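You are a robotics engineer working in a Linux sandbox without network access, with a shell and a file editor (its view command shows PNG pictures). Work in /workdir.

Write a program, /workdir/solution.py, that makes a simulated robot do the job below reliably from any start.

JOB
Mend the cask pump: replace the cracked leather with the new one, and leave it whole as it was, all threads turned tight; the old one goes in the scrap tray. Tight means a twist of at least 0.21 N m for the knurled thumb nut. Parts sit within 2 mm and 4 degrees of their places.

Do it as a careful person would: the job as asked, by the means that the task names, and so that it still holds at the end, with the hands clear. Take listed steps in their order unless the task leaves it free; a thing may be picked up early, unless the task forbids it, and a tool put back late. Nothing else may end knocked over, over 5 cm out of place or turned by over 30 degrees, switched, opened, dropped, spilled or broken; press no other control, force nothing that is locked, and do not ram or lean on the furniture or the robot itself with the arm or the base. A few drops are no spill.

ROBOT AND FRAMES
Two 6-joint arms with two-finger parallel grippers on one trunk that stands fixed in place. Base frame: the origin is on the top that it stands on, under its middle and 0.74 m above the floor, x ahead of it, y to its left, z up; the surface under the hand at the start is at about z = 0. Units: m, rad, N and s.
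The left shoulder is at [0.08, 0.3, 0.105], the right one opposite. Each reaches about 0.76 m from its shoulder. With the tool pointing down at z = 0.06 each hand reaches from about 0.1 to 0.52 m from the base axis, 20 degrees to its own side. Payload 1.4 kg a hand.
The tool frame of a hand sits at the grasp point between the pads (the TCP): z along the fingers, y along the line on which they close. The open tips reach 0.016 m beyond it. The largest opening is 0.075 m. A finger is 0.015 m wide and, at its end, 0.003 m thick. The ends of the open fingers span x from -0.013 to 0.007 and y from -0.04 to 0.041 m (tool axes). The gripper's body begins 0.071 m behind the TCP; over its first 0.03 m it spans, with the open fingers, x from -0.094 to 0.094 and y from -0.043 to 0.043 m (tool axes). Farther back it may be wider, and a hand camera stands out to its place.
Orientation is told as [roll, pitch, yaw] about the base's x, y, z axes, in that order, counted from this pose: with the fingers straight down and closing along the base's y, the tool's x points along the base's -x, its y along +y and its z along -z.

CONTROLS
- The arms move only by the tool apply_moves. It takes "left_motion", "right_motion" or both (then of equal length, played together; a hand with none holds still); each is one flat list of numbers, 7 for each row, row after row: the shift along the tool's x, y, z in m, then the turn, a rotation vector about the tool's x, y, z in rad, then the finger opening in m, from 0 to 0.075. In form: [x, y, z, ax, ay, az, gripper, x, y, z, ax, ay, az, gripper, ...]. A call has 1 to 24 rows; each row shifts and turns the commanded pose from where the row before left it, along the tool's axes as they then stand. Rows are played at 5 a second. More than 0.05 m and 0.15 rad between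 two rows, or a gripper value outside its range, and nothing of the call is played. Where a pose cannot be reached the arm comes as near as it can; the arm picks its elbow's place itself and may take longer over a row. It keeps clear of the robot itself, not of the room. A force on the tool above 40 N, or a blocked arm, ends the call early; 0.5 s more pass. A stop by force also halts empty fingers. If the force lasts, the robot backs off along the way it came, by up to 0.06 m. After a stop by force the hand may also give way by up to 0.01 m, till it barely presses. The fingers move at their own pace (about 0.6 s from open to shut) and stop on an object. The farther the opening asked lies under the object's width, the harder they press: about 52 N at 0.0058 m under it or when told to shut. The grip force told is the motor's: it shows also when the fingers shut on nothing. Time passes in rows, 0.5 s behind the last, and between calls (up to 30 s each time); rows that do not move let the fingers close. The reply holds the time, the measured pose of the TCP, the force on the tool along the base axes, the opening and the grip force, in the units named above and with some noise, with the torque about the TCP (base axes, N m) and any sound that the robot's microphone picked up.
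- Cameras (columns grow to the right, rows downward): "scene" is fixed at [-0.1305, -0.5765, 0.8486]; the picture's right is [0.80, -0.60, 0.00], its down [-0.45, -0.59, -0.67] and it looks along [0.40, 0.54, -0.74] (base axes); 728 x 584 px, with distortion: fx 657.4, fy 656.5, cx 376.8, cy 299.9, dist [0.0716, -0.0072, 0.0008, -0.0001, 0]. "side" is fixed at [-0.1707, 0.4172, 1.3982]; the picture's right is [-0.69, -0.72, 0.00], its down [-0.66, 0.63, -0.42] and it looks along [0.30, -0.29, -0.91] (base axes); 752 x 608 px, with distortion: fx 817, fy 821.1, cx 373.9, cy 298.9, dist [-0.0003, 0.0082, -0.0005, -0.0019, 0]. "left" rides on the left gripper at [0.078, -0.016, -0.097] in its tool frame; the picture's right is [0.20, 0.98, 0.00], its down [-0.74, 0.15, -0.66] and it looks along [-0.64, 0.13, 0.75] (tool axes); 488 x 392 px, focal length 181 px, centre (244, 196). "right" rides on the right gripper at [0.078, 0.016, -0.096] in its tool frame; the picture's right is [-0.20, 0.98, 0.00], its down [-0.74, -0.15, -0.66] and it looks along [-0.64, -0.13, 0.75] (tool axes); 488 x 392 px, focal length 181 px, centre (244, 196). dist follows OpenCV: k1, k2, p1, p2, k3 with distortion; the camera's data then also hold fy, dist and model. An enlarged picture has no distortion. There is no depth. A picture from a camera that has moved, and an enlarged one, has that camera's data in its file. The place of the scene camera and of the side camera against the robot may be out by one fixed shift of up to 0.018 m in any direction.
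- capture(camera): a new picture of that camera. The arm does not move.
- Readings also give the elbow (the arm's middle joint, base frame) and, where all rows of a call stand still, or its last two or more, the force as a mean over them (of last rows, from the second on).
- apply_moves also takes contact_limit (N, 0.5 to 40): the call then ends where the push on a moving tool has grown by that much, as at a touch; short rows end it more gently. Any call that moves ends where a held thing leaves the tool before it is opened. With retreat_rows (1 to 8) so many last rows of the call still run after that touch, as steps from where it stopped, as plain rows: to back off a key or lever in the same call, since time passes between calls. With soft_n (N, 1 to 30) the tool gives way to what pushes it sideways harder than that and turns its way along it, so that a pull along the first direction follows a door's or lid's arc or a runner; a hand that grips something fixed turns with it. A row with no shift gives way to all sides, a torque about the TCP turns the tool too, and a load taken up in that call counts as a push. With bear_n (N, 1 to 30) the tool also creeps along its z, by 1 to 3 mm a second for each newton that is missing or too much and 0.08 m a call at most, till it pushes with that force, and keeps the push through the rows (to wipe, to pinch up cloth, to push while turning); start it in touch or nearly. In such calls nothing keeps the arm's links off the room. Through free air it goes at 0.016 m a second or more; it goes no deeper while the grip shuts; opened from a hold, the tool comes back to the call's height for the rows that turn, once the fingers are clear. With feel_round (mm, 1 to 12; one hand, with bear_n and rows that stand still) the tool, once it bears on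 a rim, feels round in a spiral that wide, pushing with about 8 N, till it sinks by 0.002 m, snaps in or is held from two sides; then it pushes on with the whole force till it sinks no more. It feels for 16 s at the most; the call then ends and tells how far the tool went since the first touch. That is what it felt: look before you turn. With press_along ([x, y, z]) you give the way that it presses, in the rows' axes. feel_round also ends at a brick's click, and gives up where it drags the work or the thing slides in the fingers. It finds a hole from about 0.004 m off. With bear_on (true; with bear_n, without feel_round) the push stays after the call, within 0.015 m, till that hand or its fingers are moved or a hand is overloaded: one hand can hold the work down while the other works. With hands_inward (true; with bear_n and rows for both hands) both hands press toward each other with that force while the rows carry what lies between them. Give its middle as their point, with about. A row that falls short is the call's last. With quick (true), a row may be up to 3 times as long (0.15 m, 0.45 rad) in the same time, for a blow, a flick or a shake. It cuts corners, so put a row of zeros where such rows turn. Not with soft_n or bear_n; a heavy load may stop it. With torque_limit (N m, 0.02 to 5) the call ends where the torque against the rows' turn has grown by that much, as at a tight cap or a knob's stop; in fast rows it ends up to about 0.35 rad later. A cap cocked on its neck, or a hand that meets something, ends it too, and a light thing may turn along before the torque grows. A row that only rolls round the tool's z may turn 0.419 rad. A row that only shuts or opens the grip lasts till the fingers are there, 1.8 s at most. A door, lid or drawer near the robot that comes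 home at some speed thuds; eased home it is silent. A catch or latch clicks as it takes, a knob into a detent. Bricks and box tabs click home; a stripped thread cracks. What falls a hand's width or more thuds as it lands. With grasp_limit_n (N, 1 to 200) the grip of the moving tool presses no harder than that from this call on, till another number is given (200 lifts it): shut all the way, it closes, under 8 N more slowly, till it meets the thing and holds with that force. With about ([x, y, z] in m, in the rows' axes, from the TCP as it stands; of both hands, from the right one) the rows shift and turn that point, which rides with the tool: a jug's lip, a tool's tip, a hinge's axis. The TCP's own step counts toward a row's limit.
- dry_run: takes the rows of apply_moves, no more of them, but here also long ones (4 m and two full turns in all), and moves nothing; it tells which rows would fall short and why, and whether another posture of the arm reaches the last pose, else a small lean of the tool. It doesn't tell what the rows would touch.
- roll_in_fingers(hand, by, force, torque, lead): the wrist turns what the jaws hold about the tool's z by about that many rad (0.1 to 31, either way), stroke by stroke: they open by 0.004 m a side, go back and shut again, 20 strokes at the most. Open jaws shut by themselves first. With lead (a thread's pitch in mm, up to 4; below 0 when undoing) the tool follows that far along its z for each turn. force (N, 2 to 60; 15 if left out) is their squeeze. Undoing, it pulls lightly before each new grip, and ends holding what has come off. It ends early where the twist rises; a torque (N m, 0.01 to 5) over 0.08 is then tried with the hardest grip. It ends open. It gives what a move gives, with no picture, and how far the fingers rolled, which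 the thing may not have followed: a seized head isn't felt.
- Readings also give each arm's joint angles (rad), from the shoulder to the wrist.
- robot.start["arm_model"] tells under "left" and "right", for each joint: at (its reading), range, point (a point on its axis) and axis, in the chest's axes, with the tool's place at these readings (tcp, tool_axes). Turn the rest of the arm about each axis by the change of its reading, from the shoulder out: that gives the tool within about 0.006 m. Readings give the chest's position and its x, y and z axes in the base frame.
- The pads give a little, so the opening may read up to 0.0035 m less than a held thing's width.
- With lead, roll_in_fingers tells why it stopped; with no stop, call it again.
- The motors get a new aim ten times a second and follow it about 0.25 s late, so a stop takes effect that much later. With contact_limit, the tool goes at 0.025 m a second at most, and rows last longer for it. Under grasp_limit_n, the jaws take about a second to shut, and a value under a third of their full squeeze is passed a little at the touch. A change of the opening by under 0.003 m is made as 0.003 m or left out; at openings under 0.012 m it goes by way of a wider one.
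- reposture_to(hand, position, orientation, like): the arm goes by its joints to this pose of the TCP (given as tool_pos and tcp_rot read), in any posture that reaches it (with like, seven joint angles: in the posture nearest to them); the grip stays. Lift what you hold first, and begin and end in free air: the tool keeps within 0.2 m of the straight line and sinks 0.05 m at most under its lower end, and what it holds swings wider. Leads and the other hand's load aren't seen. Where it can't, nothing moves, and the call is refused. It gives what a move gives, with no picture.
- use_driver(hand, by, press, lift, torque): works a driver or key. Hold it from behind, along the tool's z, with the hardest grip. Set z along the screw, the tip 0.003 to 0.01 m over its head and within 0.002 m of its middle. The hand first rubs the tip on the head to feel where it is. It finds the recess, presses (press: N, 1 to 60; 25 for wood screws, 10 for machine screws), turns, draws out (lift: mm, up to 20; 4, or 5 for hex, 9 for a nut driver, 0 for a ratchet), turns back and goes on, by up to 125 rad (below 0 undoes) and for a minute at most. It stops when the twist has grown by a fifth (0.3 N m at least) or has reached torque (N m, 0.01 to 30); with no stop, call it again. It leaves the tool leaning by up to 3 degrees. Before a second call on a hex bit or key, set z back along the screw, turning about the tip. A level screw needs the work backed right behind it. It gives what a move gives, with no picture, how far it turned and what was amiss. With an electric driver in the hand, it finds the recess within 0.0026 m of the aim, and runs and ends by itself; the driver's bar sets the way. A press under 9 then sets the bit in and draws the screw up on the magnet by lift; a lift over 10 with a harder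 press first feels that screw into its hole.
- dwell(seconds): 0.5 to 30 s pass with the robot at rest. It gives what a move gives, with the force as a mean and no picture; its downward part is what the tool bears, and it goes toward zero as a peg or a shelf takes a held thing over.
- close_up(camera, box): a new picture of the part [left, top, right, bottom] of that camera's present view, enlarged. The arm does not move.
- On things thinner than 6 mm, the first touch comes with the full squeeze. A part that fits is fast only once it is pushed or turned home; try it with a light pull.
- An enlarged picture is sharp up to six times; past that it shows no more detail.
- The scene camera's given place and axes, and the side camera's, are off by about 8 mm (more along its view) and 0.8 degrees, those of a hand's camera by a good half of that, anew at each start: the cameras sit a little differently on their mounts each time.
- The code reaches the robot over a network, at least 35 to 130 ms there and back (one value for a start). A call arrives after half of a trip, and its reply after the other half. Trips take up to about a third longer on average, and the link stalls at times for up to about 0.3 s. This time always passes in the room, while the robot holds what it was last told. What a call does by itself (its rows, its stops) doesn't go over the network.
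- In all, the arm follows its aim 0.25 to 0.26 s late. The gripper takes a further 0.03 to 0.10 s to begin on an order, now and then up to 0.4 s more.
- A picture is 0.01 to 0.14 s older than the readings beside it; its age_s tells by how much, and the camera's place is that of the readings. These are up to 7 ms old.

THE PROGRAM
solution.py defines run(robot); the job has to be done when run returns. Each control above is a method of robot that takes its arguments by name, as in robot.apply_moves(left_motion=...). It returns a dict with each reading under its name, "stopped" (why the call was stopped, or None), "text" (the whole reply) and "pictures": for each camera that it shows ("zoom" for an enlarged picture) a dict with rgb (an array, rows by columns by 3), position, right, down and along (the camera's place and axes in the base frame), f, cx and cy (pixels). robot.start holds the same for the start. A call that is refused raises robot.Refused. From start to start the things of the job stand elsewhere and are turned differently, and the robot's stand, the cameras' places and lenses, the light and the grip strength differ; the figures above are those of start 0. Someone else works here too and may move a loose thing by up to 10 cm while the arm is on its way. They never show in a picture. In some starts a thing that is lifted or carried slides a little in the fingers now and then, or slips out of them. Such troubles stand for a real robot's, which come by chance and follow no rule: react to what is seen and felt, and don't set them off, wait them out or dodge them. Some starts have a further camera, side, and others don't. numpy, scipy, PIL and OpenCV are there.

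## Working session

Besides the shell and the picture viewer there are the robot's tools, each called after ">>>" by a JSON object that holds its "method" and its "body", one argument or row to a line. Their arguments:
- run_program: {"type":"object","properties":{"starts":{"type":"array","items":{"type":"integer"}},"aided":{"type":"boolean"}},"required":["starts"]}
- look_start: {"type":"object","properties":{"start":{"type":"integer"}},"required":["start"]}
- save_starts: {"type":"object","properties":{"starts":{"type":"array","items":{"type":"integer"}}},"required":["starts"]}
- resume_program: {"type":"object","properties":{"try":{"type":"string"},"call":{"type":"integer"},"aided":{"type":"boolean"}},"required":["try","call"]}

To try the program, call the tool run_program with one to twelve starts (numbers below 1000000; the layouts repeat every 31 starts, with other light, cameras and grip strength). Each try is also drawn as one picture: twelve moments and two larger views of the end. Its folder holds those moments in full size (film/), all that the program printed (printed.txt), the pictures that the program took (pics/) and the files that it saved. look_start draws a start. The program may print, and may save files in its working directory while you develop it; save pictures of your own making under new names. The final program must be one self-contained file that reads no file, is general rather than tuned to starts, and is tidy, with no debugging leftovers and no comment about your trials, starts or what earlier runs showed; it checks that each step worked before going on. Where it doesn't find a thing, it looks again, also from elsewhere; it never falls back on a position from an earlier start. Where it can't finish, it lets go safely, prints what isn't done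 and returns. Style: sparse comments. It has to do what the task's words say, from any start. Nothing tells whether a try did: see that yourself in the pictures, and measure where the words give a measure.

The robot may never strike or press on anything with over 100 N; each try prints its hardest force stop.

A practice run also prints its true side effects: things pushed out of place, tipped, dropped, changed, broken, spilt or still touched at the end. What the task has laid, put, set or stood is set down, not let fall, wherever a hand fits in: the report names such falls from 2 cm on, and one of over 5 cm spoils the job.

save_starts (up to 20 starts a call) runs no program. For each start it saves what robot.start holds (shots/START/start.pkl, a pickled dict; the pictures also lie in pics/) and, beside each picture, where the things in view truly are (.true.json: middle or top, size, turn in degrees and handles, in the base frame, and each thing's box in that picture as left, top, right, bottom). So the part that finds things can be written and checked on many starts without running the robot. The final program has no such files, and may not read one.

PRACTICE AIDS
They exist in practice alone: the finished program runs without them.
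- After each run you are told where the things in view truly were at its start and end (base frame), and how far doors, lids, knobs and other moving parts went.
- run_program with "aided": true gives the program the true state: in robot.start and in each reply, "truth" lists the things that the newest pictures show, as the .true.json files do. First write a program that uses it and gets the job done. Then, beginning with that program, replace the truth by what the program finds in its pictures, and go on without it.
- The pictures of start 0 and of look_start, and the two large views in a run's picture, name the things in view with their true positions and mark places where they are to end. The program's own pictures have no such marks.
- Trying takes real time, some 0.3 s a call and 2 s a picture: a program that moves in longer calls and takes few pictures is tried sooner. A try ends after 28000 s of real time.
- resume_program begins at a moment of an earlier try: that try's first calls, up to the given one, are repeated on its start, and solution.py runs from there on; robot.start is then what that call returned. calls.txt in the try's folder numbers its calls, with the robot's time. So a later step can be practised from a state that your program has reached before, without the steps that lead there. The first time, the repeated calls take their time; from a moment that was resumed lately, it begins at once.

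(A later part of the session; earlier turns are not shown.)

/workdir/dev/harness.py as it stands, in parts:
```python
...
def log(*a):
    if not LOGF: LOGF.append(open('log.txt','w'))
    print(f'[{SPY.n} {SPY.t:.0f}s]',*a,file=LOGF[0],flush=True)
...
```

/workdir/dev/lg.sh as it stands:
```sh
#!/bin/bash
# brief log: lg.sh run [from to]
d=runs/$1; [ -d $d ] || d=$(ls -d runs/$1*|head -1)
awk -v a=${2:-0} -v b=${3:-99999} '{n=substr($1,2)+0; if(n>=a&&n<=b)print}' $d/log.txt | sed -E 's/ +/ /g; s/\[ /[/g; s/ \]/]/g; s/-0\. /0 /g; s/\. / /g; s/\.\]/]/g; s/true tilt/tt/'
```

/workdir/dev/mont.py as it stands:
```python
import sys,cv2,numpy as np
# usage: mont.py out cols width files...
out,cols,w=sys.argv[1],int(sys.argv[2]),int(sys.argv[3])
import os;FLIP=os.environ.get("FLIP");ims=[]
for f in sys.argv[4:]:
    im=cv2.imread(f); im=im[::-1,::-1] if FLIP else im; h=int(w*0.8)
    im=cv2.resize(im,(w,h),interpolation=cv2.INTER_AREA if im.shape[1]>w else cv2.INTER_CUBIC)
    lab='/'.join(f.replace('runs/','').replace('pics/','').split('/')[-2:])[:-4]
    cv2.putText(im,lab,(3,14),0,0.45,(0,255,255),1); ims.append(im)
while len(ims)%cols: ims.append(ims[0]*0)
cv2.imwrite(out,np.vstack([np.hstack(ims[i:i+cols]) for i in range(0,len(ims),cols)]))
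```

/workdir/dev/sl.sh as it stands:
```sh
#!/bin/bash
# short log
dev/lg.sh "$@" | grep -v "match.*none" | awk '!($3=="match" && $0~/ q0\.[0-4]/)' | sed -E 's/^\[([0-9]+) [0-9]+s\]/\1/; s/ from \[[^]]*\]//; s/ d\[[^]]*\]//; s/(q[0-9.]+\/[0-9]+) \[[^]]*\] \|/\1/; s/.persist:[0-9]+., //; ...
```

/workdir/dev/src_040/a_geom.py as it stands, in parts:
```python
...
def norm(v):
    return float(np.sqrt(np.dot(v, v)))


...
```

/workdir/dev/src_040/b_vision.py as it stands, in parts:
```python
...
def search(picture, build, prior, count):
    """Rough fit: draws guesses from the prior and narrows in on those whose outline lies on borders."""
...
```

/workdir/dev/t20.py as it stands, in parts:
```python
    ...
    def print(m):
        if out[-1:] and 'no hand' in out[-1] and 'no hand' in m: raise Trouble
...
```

>>> {"method": "run_program", "body": {
  "starts": [31,33,34,37,41,44,47,55,56,57,59,85],
  "aided": true
}}

```text
start 31: the program ran to its end; ended at 1864 s after 1258 calls; force stops 0; side effects: none; picture: runs/041_start31/film.png
truly, at the start (base frame, m): new leather middle [0.154, 0.122, 0.01], turned -126.0 degrees; pump barrel middle [0.239, -0.05, 0.151], turned -90.0 degrees; knurled thumb nut middle [0.257, 0.014, 0.089], turned -90.0 degrees; knurled thumb nut middle [0.257, -0.114, 0.089], turned -90.0 degrees; scrap top [0.217, -0.32, 0.004], turned -90.0 degrees; leaflet middle [0.516, 0.344, 0.133], turned -82.0 degrees; scrap tray middle [0.217, -0.32, 0.011], turned -90.0 degrees
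truly, at the end (base frame, m): new leather middle [0.154, 0.122, 0.01], turned -126.0 degrees; pump barrel middle [0.239, -0.05, 0.151], turned -90.0 degrees; knurled thumb nut middle [0.307, 0.255, 0.009], turned 78.0 degrees; knurled thumb nut middle [0.257, 0.158, 0.009], turned -75.0 degrees; scrap top [0.217, -0.32, 0.004], turned -90.0 degrees; scrap tray middle [0.217, -0.32, 0.011], turned -90.0 degrees; leaflet middle [0.516, 0.344, 0.133], turned -82.0 degrees
Held up: the nut was dropped.
RECOVERED nut 77 1
Held up: the nut was dropped.
RECOVERED nut 100 1
Held up: the nut was dropped.
RECOVERED nut 80 1
Held up: the nut was dropped.
RECOVERED nut 52 1
Held up: the nut was dropped.
RECOVERED nut 100 1
Held up: the nut was dropped.
RECOVERED nut 107 1
ALL DONE

start 33: the program ran to its end; ended at 2411 s after 1701 calls; force stops 1, the hardest at 43 N; side effects: none; picture: runs/041_start33/film.png
truly, at the start (base frame, m): new leather middle [0.343, 0.311, 0.01], turned 43.0 degrees; pump barrel middle [0.339, 0.1, 0.151], turned -90.0 degrees; knurled thumb nut middle [0.357, 0.164, 0.089], turned -90.0 degrees; knurled thumb nut middle [0.357, 0.036, 0.089], turned -90.0 degrees; scrap top [0.317, -0.17, 0.004], turned -90.0 degrees; scrap tray middle [0.317, -0.17, 0.011], turned -90.0 degrees; leaflet middle [0.594, 0.321, 0.133], turned -106.0 degrees
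truly, at the end (base frame, m): new leather middle [0.342, 0.311, 0.01], turned 43.0 degrees; pump barrel middle [0.339, 0.1, 0.151], turned -90.0 degrees; knurled thumb nut middle [0.432, 0.22, 0.009], turned 11.0 degrees; knurled thumb nut middle [0.215, 0.138, 0.012], turned -67.0 degrees; scrap top [0.317, -0.172, 0.004], turned -91.0 degrees; scrap tray middle [0.317, -0.172, 0.011], turned -91.0 degrees; leaflet middle [0.594, 0.321, 0.133], turned -106.0 degrees
Held up: the nut was dropped.
Held up: the nut isn't where it should be.
RECOVERED nut 107 2
Held up: the nut was dropped.
RECOVERED nut 93 1
Held up: the nut was dropped.
Held up: the nut lies where no hand can take it.
Held up: the nut lies where no hand can take it.
Held up: the nut lies where no hand can take it.
FAILED nut the nut lies where no hand can take it
Held up: the nut was dropped.
RECOVERED nut 112 1
Held up: the nut isn't where it should be.
Held up: the nut can't be found.
Held up: the nut can't be found.
Held up: the nut can't be found.
FAILED nut the nut can't be found
ALL DONE

start 34: the program ran to its end; ended at 1438 s after 988 calls; force stops 0; side effects: none; picture: runs/041_start34/film.png
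truly, at the start (base frame, m): new leather middle [0.279, 0.383, 0.01], turned 28.0 degrees; pump barrel middle [0.239, 0.15, 0.151], turned -90.0 degrees; knurled thumb nut middle [0.257, 0.214, 0.089], turned -90.0 degrees; knurled thumb nut middle [0.257, 0.086, 0.089], turned -90.0 degrees; scrap top [0.217, -0.12, 0.004], turned -90.0 degrees; leaflet middle [0.509, 0.535, 0.133], turned -85.0 degrees; scrap tray middle [0.217, -0.12, 0.011], turned -90.0 degrees
truly, at the end (base frame, m): 
Held up: the nut was dropped.
Held up: the nut lies where no hand can take it.
Held up: the nut lies where no hand can take it.
Held up: the nut lies where no hand can take it.
FAILED nut the nut lies where no hand can take it
Held up: the nut was dropped.
Held up: the nut lies where no hand can take it.
Held up: the nut lies where no hand can take it.
Held up: the nut lies where no hand can take it.
FAILED nut the nut lies where no hand can take it
ALL DONE

start 37: the simulator could not run this start; take another

start 41: the program ran to its end; ended at 1839 s after 1234 calls; force stops 0; side effects: cp nut1 was dropped, not set down; picture: runs/041_start41/film.png
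truly, at the start (base frame, m): new leather middle [0.273, 0.221, 0.01], turned 125.0 degrees; pump barrel middle [0.289, 0.05, 0.151], turned -90.0 degrees; knurled thumb nut middle [0.307, 0.114, 0.089], turned -90.0 degrees; knurled thumb nut middle [0.307, -0.014, 0.089], turned -90.0 degrees; scrap top [0.267, -0.22, 0.004], turned -90.0 degrees; scrap tray middle [0.267, -0.22, 0.011], turned -90.0 degrees; leaflet middle [0.48, 0.394, 0.133], turned -105.0 degrees
truly, at the end (base frame, m): new leather middle [0.273, 0.221, 0.01], turned 125.0 degrees; pump barrel middle [0.289, 0.049, 0.151], turned -90.0 degrees; knurled thumb nut middle [0.173, -0.037, 0.009], turned 19.0 degrees; knurled thumb nut middle [0.179, 0.039, 0.009], turned -46.0 degrees; scrap top [0.267, -0.22, 0.004], turned -90.0 degrees; scrap tray middle [0.267, -0.22, 0.011], turned -90.0 degrees; leaflet middle [0.48, 0.394, 0.133], turned -105.0 degrees
Held up: the nut was dropped.
RECOVERED nut 107 1
Held up: the nut was dropped.
RECOVERED nut 99 1
Held up: the nut was dropped.
RECOVERED nut 55 1
Held up: the nut isn't where it should be.
Held up: the nut was dropped.
RECOVERED nut 126 2
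Held up: the nut slipped out.
Held up: the nut was dropped.
RECOVERED nut 72 2
Held up: the nut was dropped.
RECOVERED nut 75 1
ALL DONE

start 44: the program ran to its end; ended at 2079 s after 1459 calls; force stops 0; side effects: none; picture: runs/041_start44/film.png
truly, at the start (base frame, m): new leather middle [0.344, 0.205, 0.01], turned 42.0 degrees; pump barrel middle [0.289, 0.05, 0.151], turned -90.0 degrees; knurled thumb nut middle [0.307, 0.114, 0.089], turned -90.0 degrees; knurled thumb nut middle [0.307, -0.014, 0.089], turned -90.0 degrees; scrap top [0.267, -0.22, 0.004], turned -90.0 degrees; leaflet middle [0.51, 0.365, 0.133], turned -87.0 degrees; scrap tray middle [0.267, -0.22, 0.011], turned -90.0 degrees
truly, at the end (base frame, m): new leather middle [0.344, 0.205, 0.01], turned 43.0 degrees; pump barrel middle [0.289, 0.049, 0.151], turned -90.0 degrees; knurled thumb nut middle [0.41, 0.16, 0.013], turned -139.0 degrees; knurled thumb nut middle [0.536, -0.152, 0.013], turned 11.0 degrees; scrap top [0.267, -0.22, 0.004], turned -90.0 degrees; scrap tray middle [0.267, -0.22, 0.011], turned -90.0 degrees; leaflet middle [0.51, 0.365, 0.133], turned -87.0 degrees
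Held up: the nut was dropped.
RECOVERED nut 105 1
Held up: the nut was dropped.
Held up: the nut lies where no hand can take it.
Held up: the nut lies where no hand can take it.
Held up: the nut lies where no hand can take it.
FAILED nut the nut lies where no hand can take it
Held up: the nut was dropped.
RECOVERED nut 49 1
Held up: the nut was dropped.
RECOVERED nut 78 1
Held up: the nut was dropped.
Held up: the nut can't be found.
Held up: the nut can't be found.
Held up: the nut can't be found.
FAILED nut the nut can't be found
ALL DONE

start 47: the program ran to its end; ended at 2394 s after 1776 calls; force stops 0; side effects: none; picture: runs/041_start47/film.png
truly, at the start (base frame, m): new leather middle [0.191, 0.393, 0.01], turned -122.0 degrees; pump barrel middle [0.339, 0.15, 0.151], turned -90.0 degrees; knurled thumb nut middle [0.357, 0.214, 0.089], turned -90.0 degrees; knurled thumb nut middle [0.357, 0.086, 0.089], turned -90.0 degrees; scrap top [0.317, -0.12, 0.004], turned -90.0 degrees; scrap tray middle [0.317, -0.12, 0.011], turned -90.0 degrees; leaflet middle [0.588, 0.514, 0.133], turned -96.0 degrees
truly, at the end (base frame, m): new leather middle [0.191, 0.393, 0.01], turned -122.0 degrees; pump barrel middle [0.34, 0.15, 0.151], turned -90.0 degrees; knurled thumb nut middle [0.461, 0.398, 0.009], turned -21.0 degrees; knurled thumb nut middle [0.136, 0.316, 0.013], turned 141.0 degrees; scrap top [0.317, -0.12, 0.004], turned -90.0 degrees; scrap tray middle [0.317, -0.12, 0.011], turned -90.0 degrees; leaflet middle [0.589, 0.515, 0.133], turned -96.0 degrees
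Held up: the nut was dropped.
Held up: the nut can't be found.
Held up: the nut can't be found.
Held up: the nut can't be found.
FAILED nut the nut can't be found
Held up: the nut was dropped.
Held up: the nut can't be found.
Held up: the nut can't be found.
Held up: the nut can't be found.
FAILED nut the nut can't be found
ALL DONE

start 55: the program ran to its end; ended at 1858 s after 1264 calls; force stops 0; side effects: none; picture: runs/041_start55/film.png
truly, at the start (base frame, m): new leather middle [0.179, 0.23, 0.01], turned -79.0 degrees; pump barrel middle [0.289, 0.05, 0.151], turned -90.0 degrees; knurled thumb nut middle [0.307, 0.114, 0.089], turned -90.0 degrees; knurled thumb nut middle [0.307, -0.014, 0.089], turned -90.0 degrees; scrap top [0.267, -0.22, 0.004], turned -90.0 degrees; leaflet middle [0.556, 0.235, 0.133], turned -102.0 degrees; scrap tray middle [0.267, -0.22, 0.011], turned -90.0 degrees
truly, at the end (base frame, m): new leather middle [0.179, 0.23, 0.01], turned -79.0 degrees; pump barrel middle [0.289, 0.05, 0.151], turned -90.0 degrees; knurled thumb nut middle [0.418, 0.073, 0.009], turned 98.0 degrees; knurled thumb nut middle [0.591, 0.009, 0.013], turned 7.0 degrees; scrap top [0.267, -0.22, 0.004], turned -90.0 degrees; scrap tray middle [0.267, -0.22, 0.011], turned -90.0 degrees; leaflet middle [0.561, 0.235, 0.133], turned -101.0 degrees
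Held up: the nut was dropped.
Held up: the nut lies where no hand can take it.
Held up: the nut lies where no hand can take it.
Held up: the nut lies where no hand can take it.
FAILED nut the nut lies where no hand can take it
Held up: the nut was dropped.
RECOVERED nut 60 1
Held up: the nut was dropped.
Held up: the nut can't be found.
Held up: the nut can't be found.
Held up: the nut can't be found.
FAILED nut the nut can't be found
ALL DONE

start 56: the program ran to its end; ended at 2024 s after 1454 calls; force stops 0; side effects: none; picture: runs/041_start56/film.png
truly, at the start (base frame, m): new leather middle [0.322, 0.061, 0.01], turned 65.0 degrees; pump barrel middle [0.189, 0.1, 0.151], turned -90.0 degrees; knurled thumb nut middle [0.207, 0.164, 0.089], turned -90.0 degrees; knurled thumb nut middle [0.207, 0.036, 0.089], turned -90.0 degrees; scrap top [0.167, -0.17, 0.004], turned -90.0 degrees; leaflet middle [0.398, 0.472, 0.133], turned -104.0 degrees; scrap tray middle [0.167, -0.17, 0.011], turned -90.0 degrees
truly, at the end (base frame, m): new leather middle [0.322, 0.062, 0.01], turned 65.0 degrees; pump barrel middle [0.189, 0.1, 0.151], turned -90.0 degrees; knurled thumb nut middle [0.289, 0.294, 0.016], turned 38.0 degrees; knurled thumb nut middle [0.313, -0.198, 0.009], turned -83.0 degrees; scrap top [0.167, -0.17, 0.004], turned -90.0 degrees; leaflet middle [0.398, 0.472, 0.133], turned -104.0 degrees; scrap tray middle [0.167, -0.17, 0.011], turned -90.0 degrees
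Held up: the nut was dropped.
Held up: the nut can't be found.
Held up: the nut can't be found.
Held up: the nut can't be found.
FAILED nut the nut can't be found
Held up: the nut was dropped.
RECOVERED nut 107 1
Held up: the nut was dropped.
RECOVERED nut 44 1
Held up: the nut was dropped.
RECOVERED nut 106 1
ALL DONE

start 57: the program ran to its end; ended at 1404 s after 966 calls; force stops 0; side effects: none; picture: runs/041_start57/film.png
truly, at the start (base frame, m): new leather middle [0.144, 0.15, 0.01], turned -110.0 degrees; pump barrel middle [0.239, 0.05, 0.151], turned -90.0 degrees; knurled thumb nut middle [0.257, 0.114, 0.089], turned -90.0 degrees; knurled thumb nut middle [0.257, -0.014, 0.089], turned -90.0 degrees; scrap top [0.217, -0.22, 0.004], turned -90.0 degrees; leaflet middle [0.432, 0.426, 0.133], turned -92.0 degrees; scrap tray middle [0.217, -0.22, 0.011], turned -90.0 degrees
truly, at the end (base frame, m): new leather middle [0.144, 0.15, 0.01], turned -110.0 degrees; pump barrel middle [0.239, 0.05, 0.151], turned -90.0 degrees; knurled thumb nut middle [0.658, 0.061, 0.013], turned -101.0 degrees; knurled thumb nut middle [0.288, -0.15, 0.013], turned -146.0 degrees; scrap top [0.216, -0.22, 0.004], turned -89.0 degrees; leaflet middle [0.432, 0.426, 0.133], turned -92.0 degrees; scrap tray middle [0.216, -0.22, 0.011], turned -89.0 degrees
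Held up: the nut slipped out.
Held up: the nut was dropped.
Held up: the nut lies where no hand can take it.
Held up: the nut lies where no hand can take it.
Held up: the nut lies where no hand can take it.
FAILED nut the nut lies where no hand can take it
Held up: the nut has moved.
Held up: the nut slipped out.
Held up: the nut slipped out.
Held up: the nut was dropped.
FAILED nut the nut was dropped
ALL DONE

start 59: the program ran to its end; ended at 1948 s after 1374 calls; force stops 0; side effects: cp scrap was pushed out of place; cp nut2 was dropped, not set down; cp nut1 was dropped, not set down; picture: runs/041_start59/film.png
truly, at the start (base frame, m): new leather middle [0.276, 0.331, 0.01], turned 68.0 degrees; pump barrel middle [0.339, 0.15, 0.151], turned -90.0 degrees; knurled thumb nut middle [0.357, 0.214, 0.089], turned -90.0 degrees; knurled thumb nut middle [0.357, 0.086, 0.089], turned -90.0 degrees; scrap top [0.317, -0.12, 0.004], turned -90.0 degrees; scrap tray middle [0.317, -0.12, 0.011], turned -90.0 degrees; leaflet middle [0.603, 0.416, 0.133], turned -98.0 degrees
truly, at the end (base frame, m): new leather middle [0.276, 0.331, 0.01], turned 68.0 degrees; pump barrel middle [0.339, 0.15, 0.151], turned -90.0 degrees; knurled thumb nut middle [0.48, 0.327, 0.013], turned 100.0 degrees; knurled thumb nut middle [0.302, -0.41, 0.013], turned 109.0 degrees; scrap top [0.333, -0.491, 0.004], turned -71.0 degrees; scrap tray middle [0.333, -0.491, 0.011], turned -71.0 degrees; leaflet middle [0.603, 0.416, 0.133], turned -98.0 degrees
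Held up: the nut was dropped.
RECOVERED nut 83 1
Held up: the nut slipped out.
Held up: the nut was dropped.
Held up: the nut isn't where it should be.
RECOVERED nut 181 3
Held up: the nut was dropped.
Held up: the nut lies where no hand can take it.
Held up: the nut lies where no hand can take it.
Held up: the nut lies where no hand can take it.
FAILED nut the nut lies where no hand can take it
Held up: the nut was dropped.
Held up: the nut isn't where it should be.
RECOVERED nut 81 2
Held up: the nut was dropped.
Held up: the nut slipped out.
Held up: the nut slipped out.
Held up: the nut can't be found.
FAILED nut the nut can't be found
ALL DONE

start 85: the program ran to its end; ended at 1642 s after 1060 calls; force stops 0; side effects: none; picture: runs/041_start85/film.png
truly, at the start (base frame, m): new leather middle [0.142, 0.058, 0.01], turned 72.0 degrees; pump barrel middle [0.289, -0.05, 0.151], turned -90.0 degrees; knurled thumb nut middle [0.307, 0.014, 0.089], turned -90.0 degrees; knurled thumb nut middle [0.307, -0.114, 0.089], turned -90.0 degrees; scrap top [0.267, -0.32, 0.004], turned -90.0 degrees; scrap tray middle [0.267, -0.32, 0.011], turned -90.0 degrees; leaflet middle [0.517, 0.219, 0.133], turned -71.0 degrees
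truly, at the end (base frame, m): new leather middle [0.142, 0.058, 0.01], turned 72.0 degrees; pump barrel middle [0.289, -0.05, 0.151], turned -90.0 degrees; knurled thumb nut middle [0.139, 0.169, 0.009], turned 66.0 degrees; knurled thumb nut middle [0.215, 0.116, 0.013], turned -30.0 degrees; scrap top [0.267, -0.32, 0.004], turned -90.0 degrees; scrap tray middle [0.267, -0.32, 0.011], turned -90.0 degrees; leaflet middle [0.517, 0.219, 0.133], turned -71.0 degrees
Held up: the nut was dropped.
RECOVERED nut 96 1
Held up: the nut was dropped.
RECOVERED nut 65 1
Held up: the nut was dropped.
Held up: the left arm was stopped on its way.
Held up: the left arm was stopped on its way.
Held up: the left arm was stopped on its way.
FAILED nut the left arm was stopped on its way
Held up: the nut slipped out.
Held up: the nut was dropped.
Held up: the nut isn't where it should be.
Held up: the nut isn't where it should be.
FAILED nut the nut isn't where it should be
ALL DONE
```

```bash
cd /workdir && for s in 57 59; do echo == $s; W=175 dev/sl.sh 041_start$s 700 2000 | awk '/STEP 2/{f=1} f' | grep -v "no hand\|RECOV" | tail -$([ $s = 57 ] && echo 38 || echo 62) | head -40; done
```

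```text
== 57
864 match nut q0.80 at [391.6 11.8 13.4] lean 90 yaw -1 err[-1 -0.8 0.4] tt 90
871 match nut q0.64 at [393.2 17.1 13.8] lean 90 yaw 177 err[0.5 4.6 0.8] tt 90
875 match nut q0.77 at [393.3 13.1 13.6] lean 90 yaw -8 err[0.7 0.6 0.6] tt 90
881 match nut q0.79 at [391.9 11.9 13.2] lean 90 yaw -16 err[-0.8 -0.7 0.2] tt 90
888 match nut q0.69 at [393.5 18 13.1] lean 90 yaw -8 err[0.8 5.5 0.1] tt 90
888 FAILED
890 take nut right 0.99 -17 45
892 look r FAIL q0.00/0 nut q0.30/66 at[123.2 -322 0] lean 0.0 err[-46.8 -3 -0.5] tt 0
893 look r OK q0.00/0 nut q0.94/63 at[170.1 -323.7 0.1] lean 0.1 err[0.1 -4.7 -0.4] tt 0
893 TROUBLE the nut has moved [go, fetch, take, pick, check]
896 match nut q0.97 at [171.5 -321.1 -0] lean 0 yaw -0 err[1.5 -2.1 -0.5] tt 0
899 match nut q0.93 at [170.5 -323.6 -0.5] lean 0 yaw 1 err[0.5 -4.6 -1] tt 0
899 take nut right 0.94 29 45
901 look r OK q0.00/0 nut q0.90/63 at[173.6 -322 0.1] lean 0.0 err[3.6 -3 -0.4] tt 0
903 look r OK q0.00/0 nut q0.79/86 at[172.8 -322.5 0.1] lean 0.0 err[2.8 -3.5 -0.4] tt 0
905 look r OK q0.00/0 nut q0.96/91 at[172.6 -323 0.1] lean 0.1 err[2.6 -4 -0.4] tt 0
912 STOP right stopped in row 6 (right hand): the held thing left the tool; the commanded pose is now the measured one []
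913 TROUBLE the nut slipped out [go, spy_follow, follow, send, lose]
919 match nut q0.79 at [263.9 -295.8 16.9] lean 180 yaw 180 err[1.9 -1.8 -0.6] tt 180
923 match nut q0.83 at [264.7 -298.4 17.7] lean 180 yaw -179 err[2.7 -4.5 0.2] tt 180
923 turn up nut right 180 95 45 -0.0 [121.9 -351.1 15.3]
926 look r OK q0.75/24 nut q0.80/70 at[262.4 -296.2 17] lean 180.0 err[0.4 -2.2 -0.5] tt 180
928 look r OK q0.00/0 nut q0.78/106 at[262.4 -296.2 17] lean 180.0 err[0.4 -2.2 -0.5] tt 180
930 look r OK q0.00/0 nut q0.97/88 at[262.1 -296.6 17] lean 180.0 err[0.1 -2.6 -0.5] tt 180
940 STOP right stopped in row 5 (right hand): the held thing left the tool; the commanded pose is now the measured one []
941 TROUBLE the nut slipped out [go, fetch, shunt, turn_up, put, hover, travel, spy_follow, follow, send, lose]
947 match nut q0.97 at [148.2 -354.9 0] lean 0 yaw 1 err[1.2 -1.9 -0.5] tt 0
950 match nut q0.96 at [150 -355.5 0.7] lean 0 yaw -0 err[3 -2.5 0.2] tt 0
950 take nut right 0.83 60 45
952 look r OK q0.69/32 nut q0.93/60 at[149.2 -353.7 0.1] lean 0.0 err[2.2 -0.7 -0.4] tt 0
954 look r OK q0.00/0 nut q0.84/77 at[148.6 -354.7 0.1] lean 0.0 err[1.6 -1.7 -0.4] tt 0
956 look r OK q0.00/0 nut q0.98/88 at[148.1 -355.4 0.1] lean 0.0 err[1.1 -2.4 -0.4] tt 0
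965 TEXT [heard: thud]
965 DROP nut [74.3 -172.7 98.8]
965 TROUBLE the nut was dropped [go]
965 FAILED
966 STEP 3 stand_back cpu 152
966 ALL DONE
== 59
1162 match nut q0.95 at [54.1 -60 24.1] lean 0 yaw -0 err[1.1 1 -0.4] tt 0
1165 match nut q0.98 at [54.3 -60.1 24.1] lean 0 yaw -0 err[1.3 0.9 -0.4] tt 0
1165 take nut right 0.35 105 42
1170 look r OK q0.89/289 nut q0.96/74 at[52.4 -60.7 24.1] lean 0.0 err[-0.6 0.3 -0.4] tt 0
1172 look r OK q0.86/301 nut q1.00/90 at[52.6 -60.9 24.1] lean 0.1 err[-0.4 0.1 -0.4] tt 0
1174 look r OK q0.87/299 nut q1.00/90 at[52.8 -61.3 24.1] lean 0.1 err[-0.2 -0.3 -0.4] tt 0
1184 look r OK q0.00/0 nut q0.94/66 at[129.4 -302.2 12.1] lean 1.5 err[0.5 -2 0.6] tt 2
1186 look r OK q0.00/0 nut q0.94/66 at[128.7 -300.6 11.4] lean 0.7 err[-0.3 -1.5 0.9] tt 1
1188 look r OK q0.00/0 nut q0.89/65 at[129.6 -299.6 12.1] lean 0.5 err[0.6 -1.5 0.6] tt 1
1190 look r OK q0.00/0 nut q0.98/81 at[131 -299.2 10.8] lean 0.7 err[-0.1 -1.1 0.3] tt 0
1191 lowered nut [4.2 -1.2 -2.2 -8.1 0.8 -4.1] [0.5 -0.5 0.5]
1197 look r OK q0.00/0 nut q0.83/90 at[129 -298.9 -0] lean 0.0 err[0 -1.9 -0.5] tt 0
1197 take nut right 0.84 101 45
1199 look r OK q1.00/23 nut q0.89/62 at[131.1 -297 0.1] lean 0.1 err[2.1 0 -0.4] tt 0
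1201 look r OK q0.00/0 nut q0.86/84 at[129.9 -298.2 0] lean 0.1 err[0.9 -1.2 -0.5] tt 0
1203 look r OK q0.00/0 nut q0.94/93 at[130 -298.6 -0] lean 0.1 err[1 -1.6 -0.5] tt 0
1213 TEXT [heard: thud]
1213 DROP nut [52.9 -118.8 136.9]
1213 TROUBLE the nut was dropped [go]
1217 match nut q0.61 at [1.8 -184 13.9] lean 90 yaw 31 err[2.4 -4.2 0.9] tt 90
1221 match nut q0.81 at [-0.4 -181.2 13.7] lean 90 yaw 32 err[0.3 -1.6 0.7] tt 90
1223 match nut q0.64 at [-11 -187.4 12.7] lean 90 yaw -150 err[-10.4 -7.6 -0.3] tt 90
1223 turn up nut right 90 90 45 -0.3 [-64.7 -536.7 13.9]
1225 look r OK q0.96/160 nut q0.45/55 at[-12.4 -187 13.9] lean 90.0 err[-11.6 -7.5 0.9] tt 90
1227 look r FAIL q0.99/77 nut q0.45/75 at[-9.5 -182.4 14.1] lean 90.0 err[-8.8 -2.7 1.1] tt 90
1228 look r OK q0.98/55 nut q0.52/106 at[-8 -182.1 14.1] lean 90.0 err[-7.3 -2.5 1.1] tt 90
1230 look r OK q0.97/76 nut q0.60/88 at[-7.7 -182 14.2] lean 90.0 err[-7.1 -2.3 1.2] tt 90
1241 look r FAIL q0.00/4 nut q0.33/70 at[-69.9 -532.6 22.5] lean 88.8 err[-8 -7.6 1.7] tt 90
1242 look r FAIL q0.00/0 nut q0.35/105 at[-69.6 -532.5 22.3] lean 88.6 err[-7.7 -7.5 1.5] tt 90
1244 look r FAIL q0.05/3 nut q0.35/68 at[-68.7 -535.4 24] lean 89.0 err[-5.8 -7.3 3.2] tt 91
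1245 look r FAIL q0.00/0 nut q0.30/105 at[-68.7 -535.6 24] lean 89.0 err[-5.7 -7.5 3.2] tt 91
1247 look r FAIL q0.05/3 nut q0.34/70 at[-68.2 -534.4 24] lean 89.0 err[-6.2 -6.4 3.2] tt 91
1248 look r FAIL q0.00/0 nut q0.30/105 at[-67.8 -534.3 24] lean 89.0 err[-5.9 -6.3 3.2] tt 91
1250 look r FAIL q0.00/0 nut q0.34/85 at[-69.5 -532.4 19] lean 89.2 err[-6.5 -5.4 2.1] tt 91
1251 lowered nut [-1.7 -2.3 0.1 -6.2 12.2 -4.2] [-2.4 -0.2 6]
1257 look r FAIL q0.00/0 nut q0.41/102 at[-62.3 -536.6 14] lean 90.0 err[-4.5 -6.2 1] tt 90
1258 look r OK q0.00/0 nut q0.68/133 at[-58.8 -536.1 13.9] lean 89.9 err[-1.2 -5.3 1] tt 90
1258 turn up nut right 90 3 42 -0.0 [-71.8 -542.1 0.5]
1261 look r OK q0.00/0 nut q0.70/46 at[-58.7 -538.1 13.9] lean 89.9 err[-1.3 -7 1] tt 90
1263 look r OK q0.00/0 nut q0.63/75 at[-57 -538.9 13.9] lean 89.9 err[0.4 -7.7 1] tt 90
```

```bash
cd /workdir && cat > dev/t25.py <<'E'
import re,glob,numpy as np,sys
for d in sorted(sum((glob.glob('runs/'+a+'*') for a in sys.argv[1:]),[])):
    arm=False;n=0
    try: L=open(d+'/log.txt').readlines()
    except: continue
    out=[]
    for i,l in enumerate(L):
        if ' take ' in l or (' pull ' in l and float(l.split()[3])>4.5): arm=True;k=3 if ' take ' in l else 0;t=l.split()[-2:] if k else '';n+=1;continue
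        if 'slipped' in l: out.append(f'SLIP{n}');arm=False
        if 'TROUBLE' in l: arm=False
        if arm and ' look ' in l and '|' in l and 'FAIL' not in l:
            if k: k-=1;continue
            m=re.search(r'\| (\w+).* d\[([^\]]*)\]',l);v=np.array(m[2].split(),float);arm=False
            w=v[:3]+np.cross(v[3:]/1000,[0,0,100 if m[1]=='barrel' else 11])
            if np.linalg.norm(w)>2.2 and m[1]!='tray': out.append(f"{l.split()[0]} {m[1][:3]} {np.round(w,1)} {np.round(v[3:]*.0573)} {t}")
    if out: print(d[5:],n,out)
E
python dev/t25.py 02 03 04
```

```text
028_start15 8 ["[748 bar [-2.2 -0.4 -1.6] [ 0. -1. -0.] ['-24', '65']", 'SLIP8']
035_start15 10 ["[761 bar [-2.4  0.5 -1.3] [-1. -0. -0.] ['38', '55']"]
035_start25 5 ['SLIP1', 'SLIP1', 'SLIP1']
035_start3 8 ['[493 nut [-0.3 -4.3 14.3] [-2.  0.  0.] ']
036_start10 9 ["[783 cra [ 1.2  4.3 -1.4] [ 1.  0. -0.] ['60', '40']", "[838 bar [3.  1.8 4.1] [-1.  5. -4.] ['-76', '55']"]
036_start12 8 ["[936 new [-2.8  1.  -0.4] [-2.  2. -1.] ['60', '20']"]
036_start14 1 ['SLIP1', 'SLIP1', 'SLIP1']
036_start19 8 ["[879 bar [-1.1 -1.8 -0.6] [0. 0. 0.] ['44', '45']"]
036_start2 9 ['[736 nut [-3.9 -3.1  0.4] [ 2. -1.  0.] ', "[761 bar [ 0.8 -3.5  0.6] [1. 2. 0.] ['60', '65']", "[865 bar [ 1.  -2.9  2. ] [1. 3. 2.] ['63', '65']"]
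036_start20 8 ["[1188 nut [-1.2  2.4 -0.3] [-0. -1. -0.] ['44', '45']"]
036_start25 16 ['SLIP1', "[910 bar [ 4.6 -2.7  2.1] [ 1.  4. -0.] ['75', '65']"]
036_start26 11 ["[718 bar [ 0.  -5.6 -6.9] [0. 1. 4.] ['60', '55']", "[805 bar [-1.6 -2.4 -1.6] [-0.  1.  3.] ['59', '55']", "[884 bar [-1.1 -1.8  1.4] [0. 1. 1.] ['59', '55']"]
036_start29 13 ["[689 bar [ 3.   2.8 -2.4] [-2.  1. -4.] ['-60', '65']", 'SLIP7', 'SLIP8', "[900 bar [2.3 0.9 2.3] [-1.  6.  1.] ['-73', '65']"]
036_start5 8 ["[707 bar [ 0.4 -2.6  1.6] [1. 2. 1.] ['60', '65']", "[798 bar [-0.2 -3.9  1.4] [1. 3. 2.] ['63', '65']"]
036_start6 8 ["[741 bar [ 1.2 -2.8  0.8] [2. 1. 0.] ['60', '65']", "[835 bar [-1.  -2.   0.4] [0. 2. 1.] ['59', '65']"]
037_start20 5 ['SLIP1', 'SLIP4', 'SLIP4']
040_start1 9 ["[856 bar [ 0.3 -4.7  0.6] [1. 1. 3.] ['60', '65']", "[905 new [ 1.9  2.5 -0.5] [-0.  0. -1.] ['15', '30']"]
040_start14 8 ["[871 bar [ 1.3 -3.5  0.9] [1. 1. 1.] ['60', '65']", "[956 bar [ 2.6 -2.3  1.4] [1. 2. 1.] ['63', '65']"]
040_start21 11 ['SLIP2', "[1023 bar [-1.7  0.8 -1.3] [ 0. -0. -3.] ['-17', '45']"]
040_start23 8 ["[802 nut [ 2.5 -0.3  1.6] [1. 1. 0.] ['-118', '45']"]
040_start25 1 ['SLIP1']
040_start29 8 ["[713 bar [ 1.3  2.5 -0.3] [-1.  2. -0.] ['-60', '65']"]
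040_start4 9 ["[728 bar [-0.6  0.8 -6.4] [-0.  0.  1.] ['-45', '55']"]
040_start7 11 ["[827 bar [ -3.9   1.7 -11.5] [ 0.  1. -1.] ['-15', '55']", 'SLIP9']
040_start9 8 ["[738 cra [ 3.3 -0.2  0.4] [ 0.  0. -0.] ['-30', '40']", "[1150 nut [-2.8 -2.4 -9.5] [-0. -2. -1.] ['44', '45']"]
041_start31 15 ["[786 nut [1.2 2.3 0.2] [-0.  0. -0.] ['-118', '35']"]
041_start41 16 ['SLIP12']
041_start57 10 ['SLIP2', 'SLIP9', 'SLIP9']
041_start59 16 ['SLIP5', "[1184 nut [ 2.8 -1.1  1.3] [-1. -1. -0.] ['105', '42']", 'SLIP16', 'SLIP16']
041_start85 9 ['SLIP8']
```

```bash
cd /workdir && echo == 34; W=150 dev/sl.sh 041_start34 | awk '/STEP 2/{f=1} f' | grep "DROP\|match" | awk '/DROP/{k=0} k++<3'; echo == 85;  W=230 dev/sl.sh 041_start85 | awk '/STEP 2/{f=1} f' | awk '/DROP/{k++} k>=3' | cut -c1-200 | head -42
```

```text
== 34
901 DROP nut [23.2 74.3 132]
922 match nut q0.98 at [205.1 117.1 -0.2] lean 0 yaw 2 err[-0.9 -0.9 -0.7] tt 0
924 match nut q0.93 at [205.9 121 0.3] lean 0 yaw 1 err[-0.1 3 -0.2] tt 0
952 DROP nut [40.3 -70.8 112.9]
959 match nut q0.54 at [48.9 -53.9 41] lean 180 yaw 180 
962 match nut q0.88 at [48.6 -54.4 40.9] lean 180 yaw -179 
== 85
861 DROP nut [-17.1 98.3 117.9]
861 TROUBLE the nut was dropped [go]
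866 look l OK q0.98/145 [-0.8 0.2 -0.9] 
871 match nut q0.84 at [-168.6 219.4 17.2] lean 180 yaw 180 err[-0.7 0.4 -0.3] tt 180
877 match nut q0.82 at [-170.1 218.9 16.1] lean 180 yaw 180 err[-2.1 -0.1 -1.4] tt 180
877 turn up nut left 180 100 35 0.0 [-24.3 347.6 16.6]
878 STOP left True ["left hand out of reach, approached as far as the arm can: row 24 (row 24: the arm would meet the robots body; short by 0.009 m and 0.14 rad)"]
879 TROUBLE the left arm was stopped on its way [go, set_aside, shunt, turn_up, pick, travel]
879 turn up nut left 180 100 35 0.0 [-24.3 347.6 16.6]
880 STOP left True ["left hand out of reach, approached as far as the arm can: row 7 (row 7: the arm would meet the robots body; short by 0.007 m and 0.035 rad)"]
881 TROUBLE the left arm was stopped on its way [go, set_aside, shunt, turn_up, pick, travel]
881 turn up nut left 180 100 35 0.0 [-24.3 347.6 16.6]
882 STOP left True ["left hand out of reach, approached as far as the arm can: row 1 (row 1: the arm would meet the robots body; short by 0.003 m and 0.017 rad)"]
883 TROUBLE the left arm was stopped on its way [go, set_aside, shunt, turn_up, pick, travel]
883 FAILED
885 take nut right 0.92 105 45
888 look r OK q0.96/95 nut q0.94/69 at[-145.8 21.1 0.2] lean 0.0 err[0.2 0.1 -0.3] tt 0
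890 look r OK q0.91/33 nut q0.99/94 at[-145.8 21 0.2] lean 0.1 err[0.2 0 -0.3] tt 0
892 look r OK q0.30/19 nut q1.00/95 at[-146.7 21.2 0.2] lean 0.1 err[-0.6 0.2 -0.3] tt 0
896 STOP right stopped in row 11 (right hand): the held thing left the tool; the commanded pose is now the measured one []
897 TROUBLE the nut slipped out [go, spy_follow, follow, send, lose]
903 match nut q0.81 at [-128.6 -73.7 17.2] lean 180 yaw 178 
912 match nut q0.74 at [-129 -72.6 15.7] lean 180 yaw 178 
912 turn up nut left 180 95 45 0.0 [-24.4 347.9 15.3]
917 look l OK q0.86/147 nut q0.87/61 at[-128.1 -74.3 17] lean 180.0
919 look l OK q0.99/87 nut q0.85/89 at[-128.1 -74.2 17.1] lean 180.0
921 look l OK q1.00/55 nut q0.85/80 at[-128.1 -74.1 17] lean 180.0
934 look l OK q0.00/0 nut q0.76/33 at[-23.3 347.8 25.2] lean 91.9 err[-2.5 2.8 1.9] tt 94
936 look l OK q0.00/0 nut q0.71/41 at[-19.2 352.8 19.8] lean 94.6 err[-2.3 2.9 3.2] tt 96
937 lowered nut [8 4.3 0.7 -1.5 -18.9 2.7] [-0.8 1.7 3.1]
943 look l OK q0.00/0 nut q0.56/62 at[-16.1 352.2 13.8] lean 90.0 err[-2.1 3.3 0.8] tt 90
943 turn up nut left 90 3 42 -0.0 [-20.7 337.7 0.5]
946 look l OK q0.00/0 nut q0.63/38 at[-16.1 350.3 13.8] lean 90.0 err[-2.1 1.3 0.8] tt 90
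948 look l OK q0.00/0 nut q0.73/67 at[-16.1 350.2 13.9] lean 90.0 err[-2.1 1.3 0.8] tt 90
950 look l OK q0.00/0 nut q0.65/54 at[-15.6 350.3 13.9] lean 90.0 err[-1.6 1.3 0.9] tt 90
958 look l OK q0.79/78 nut q0.68/22 at[-19.4 339.9 12.7] lean 3.8 err[-0.3 3.3 1.1] tt 5
960 look l OK q0.73/94 nut q0.72/25 at[-20.2 339.2 7.9] lean 3.6 err[0 2.7 0.4] tt 4
961 lowered nut [0.6 0.8 -0.8 2.2 -1.6 0.7] [0 -0.2 3.2]
965 look l OK q0.97/74 nut q0.81/96 at[-20.1 336.6 0.1] lean 0.0 err[-1.1 2.6 -0.4] tt 0
965 take nut right 0.24 52 45
969 look r OK q0.00/0 nut q0.80/61 at[-20.3 343 0.2] lean 0.1 err[-1.3 9 -0.3] tt 0
971 look r OK q0.00/0 nut q0.77/82 at[-19.3 340.7 0.2] lean 0.1 err[-0.3 6.7 -0.3] tt 0
```

```bash
cd /workdir && echo == 33; n=$(grep -m1 "STOP" runs/041_start33/log.txt | sed -E 's/^\[([0-9]+).*/\1/'); W=230 dev/sl.sh 041_start33 $((n-25)) $((n+30)) | head -30; echo == 59;  W=170 dev/sl.sh 041_start59 1264 1320 | head -20; grep "tray" runs/041_start59/log.txt | cut -c1-140 | head -4
```

```text
== 33
853 TEXT [heard: thud]
853 DROP nut [19.2 128.9 100.1]
853 TROUBLE the nut was dropped [go]
856 match nut q0.76 at [31.5 195.2 15.3] lean 180 yaw 179 err[2.5 -2.9 -2.2] tt 180
858 match nut q0.82 at [28.7 196.8 16.7] lean 180 yaw 179 err[-0.3 -1.2 -0.8] tt 180
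860 match nut q0.85 at [29.8 199.3 16.3] lean 180 yaw 180 err[0.8 1.3 -1.2] tt 180
860 turn up nut left 180 95 45 0.0 [-14.6 311.1 15.3]
862 look l OK q0.99/70 nut q0.66/65 at[32 198.8 17.1] lean 180.0 err[3 0.8 -0.4] tt 180
864 look l OK q0.00/0 nut q0.67/86 at[30.7 199.1 17] lean 180.0 err[1.7 1.1 -0.5] tt 180
866 look l OK q0.00/0 nut q0.85/46 at[30.6 199.5 17] lean 179.9 err[1.6 1.5 -0.5] tt 180
872 STOP left stopped in row 1 (left hand): the force on the tool passed its limit at 43 N (the readings are from after the stop); the commanded pose is now the measured one []
877 look l OK q0.00/0 nut q0.70/37 at[-12.8 312.4 22.7] lean 94.7 err[-1.3 1 5.1] tt 95
879 look l OK q0.00/0 nut q0.69/36 at[-12.7 309.5 25.7] lean 94.5 err[-1.2 1.1 6] tt 95
881 look l OK q0.00/0 nut q0.74/43 at[-12.3 310.1 19.7] lean 94.6 err[-0.8 1.7 5] tt 95
882 lowered nut [0.9 1.1 3.3 -13.3 -4.6 10.8] [1.5 0.3 7.9]
887 look l OK q0.00/0 nut q0.70/79 at[-11.1 309.9 13.9] lean 90.0 err[-2.5 1.5 0.9] tt 90
887 turn up nut left 90 5 45 -0.0 [-12.8 301.2 0.8]
889 look l OK q0.00/0 nut q0.68/59 at[-11.9 313.1 13.9] lean 90.0 err[-3.4 4.7 0.9] tt 90
891 look l OK q0.00/0 nut q0.73/86 at[-11 313 14] lean 90.0 err[-2.6 4.7 1] tt 90
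893 look l OK q0.00/0 nut q0.67/89 at[-10.8 312.4 14] lean 90.0 err[-2.3 4.1 1] tt 90
902 look l OK q0.00/0 nut q0.96/55 at[-12.7 301.2 11.9] lean 5.7 err[-2.5 1.4 1.3] tt 6
== 59
1265 look r OK q0.00/0 nut q0.83/52 at[-57.7 -539 13.9] lean 89.9 err[-1.2 -5.9 0.9] tt 90
1273 STOP right stopped in row 4 (right hand): the held thing left the tool; the commanded pose is now the measured one []
1274 TROUBLE the nut slipped out [go, set_aside, shunt, turn_up, lift, move, spy_follow, follow, send, lose]
1305 match nut q0.63 at [60.4 -654.6 13.8] lean 90 yaw 101 err[120.5 -118.8 0.8] tt 90
1306 match nut q0.62 at [-132.8 -659.3 14.2] lean 90 yaw 88 err[-74.2 -123.8 1.2] tt 90
1307 match nut q0.66 at [-105.7 -658.9 13.9] lean 90 yaw 91 err[-47.5 -123.4 0.9] tt 90
1308 match nut q0.90 at [-53.1 -544.9 13.3] lean 90 yaw -156 err[-2.7 -4.7 0.3] tt 90
1312 match nut q0.79 at [-50.9 -544.5 14.7] lean 90 yaw -165 err[-0.6 -4.3 1.7] tt 90
1312 turn up nut right 90 3 42 0.0 [-71.8 -542.1 0.5]
1315 look r OK q0.00/0 nut q0.69/49 at[-51.8 -545.3 13.9] lean 90.0 err[-1.4 -5.1 0.9] tt 90
1317 look r OK q0.00/0 nut q0.63/75 at[-51.7 -545.7 13.9] lean 90.0 err[-1.3 -5.5 0.9] tt 90
1319 look r OK q0.00/0 nut q0.83/59 at[-51.9 -546 13.9] lean 90.0 err[-1.5 -5.8 0.9] tt 90
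[38 56s] match tray from [ -58.3 -368.2 1457.9] q1.00 at [ -40.1 -271.2    8.6] lean 0 yaw -180  err[-0.1 -1.3  8.6] true tilt 0
[40 56s] match tray from [-475.1 -500.3  923.7] q0.80 at [ -39.8 -271.7    0.1] lean 0 yaw -0  err[ 0.1 -1.7  0.1] true tilt 0
```

```bash
cd /workdir && python dev/mont.py dev/m.png 3 520 runs/041_start59/fit1225.jpg runs/041_start59/fit1230.jpg runs/041_start59/fit1241.jpg runs/041_start33/fit0862.jpg runs/041_start33/fit0866.jpg runs/041_start33/fit0877.jpg; sed -n '866,874p' runs/041_start33/calls.txt; ls runs/041_start59/pics | tail -3; ls runs/041_start59/pics | wc -l
```

```text
866 1255.4 s close_up
867 1256.5 s apply_moves
868 1257.5 s apply_moves
869 1258.5 s apply_moves
870 1259.5 s apply_moves
871 1260.5 s apply_moves
872 1261.4 s apply_moves
873 1262.2 s reposture_to
874 1264.0 s apply_moves
996_zoom.png
999_zoom.json
999_zoom.png
744
```

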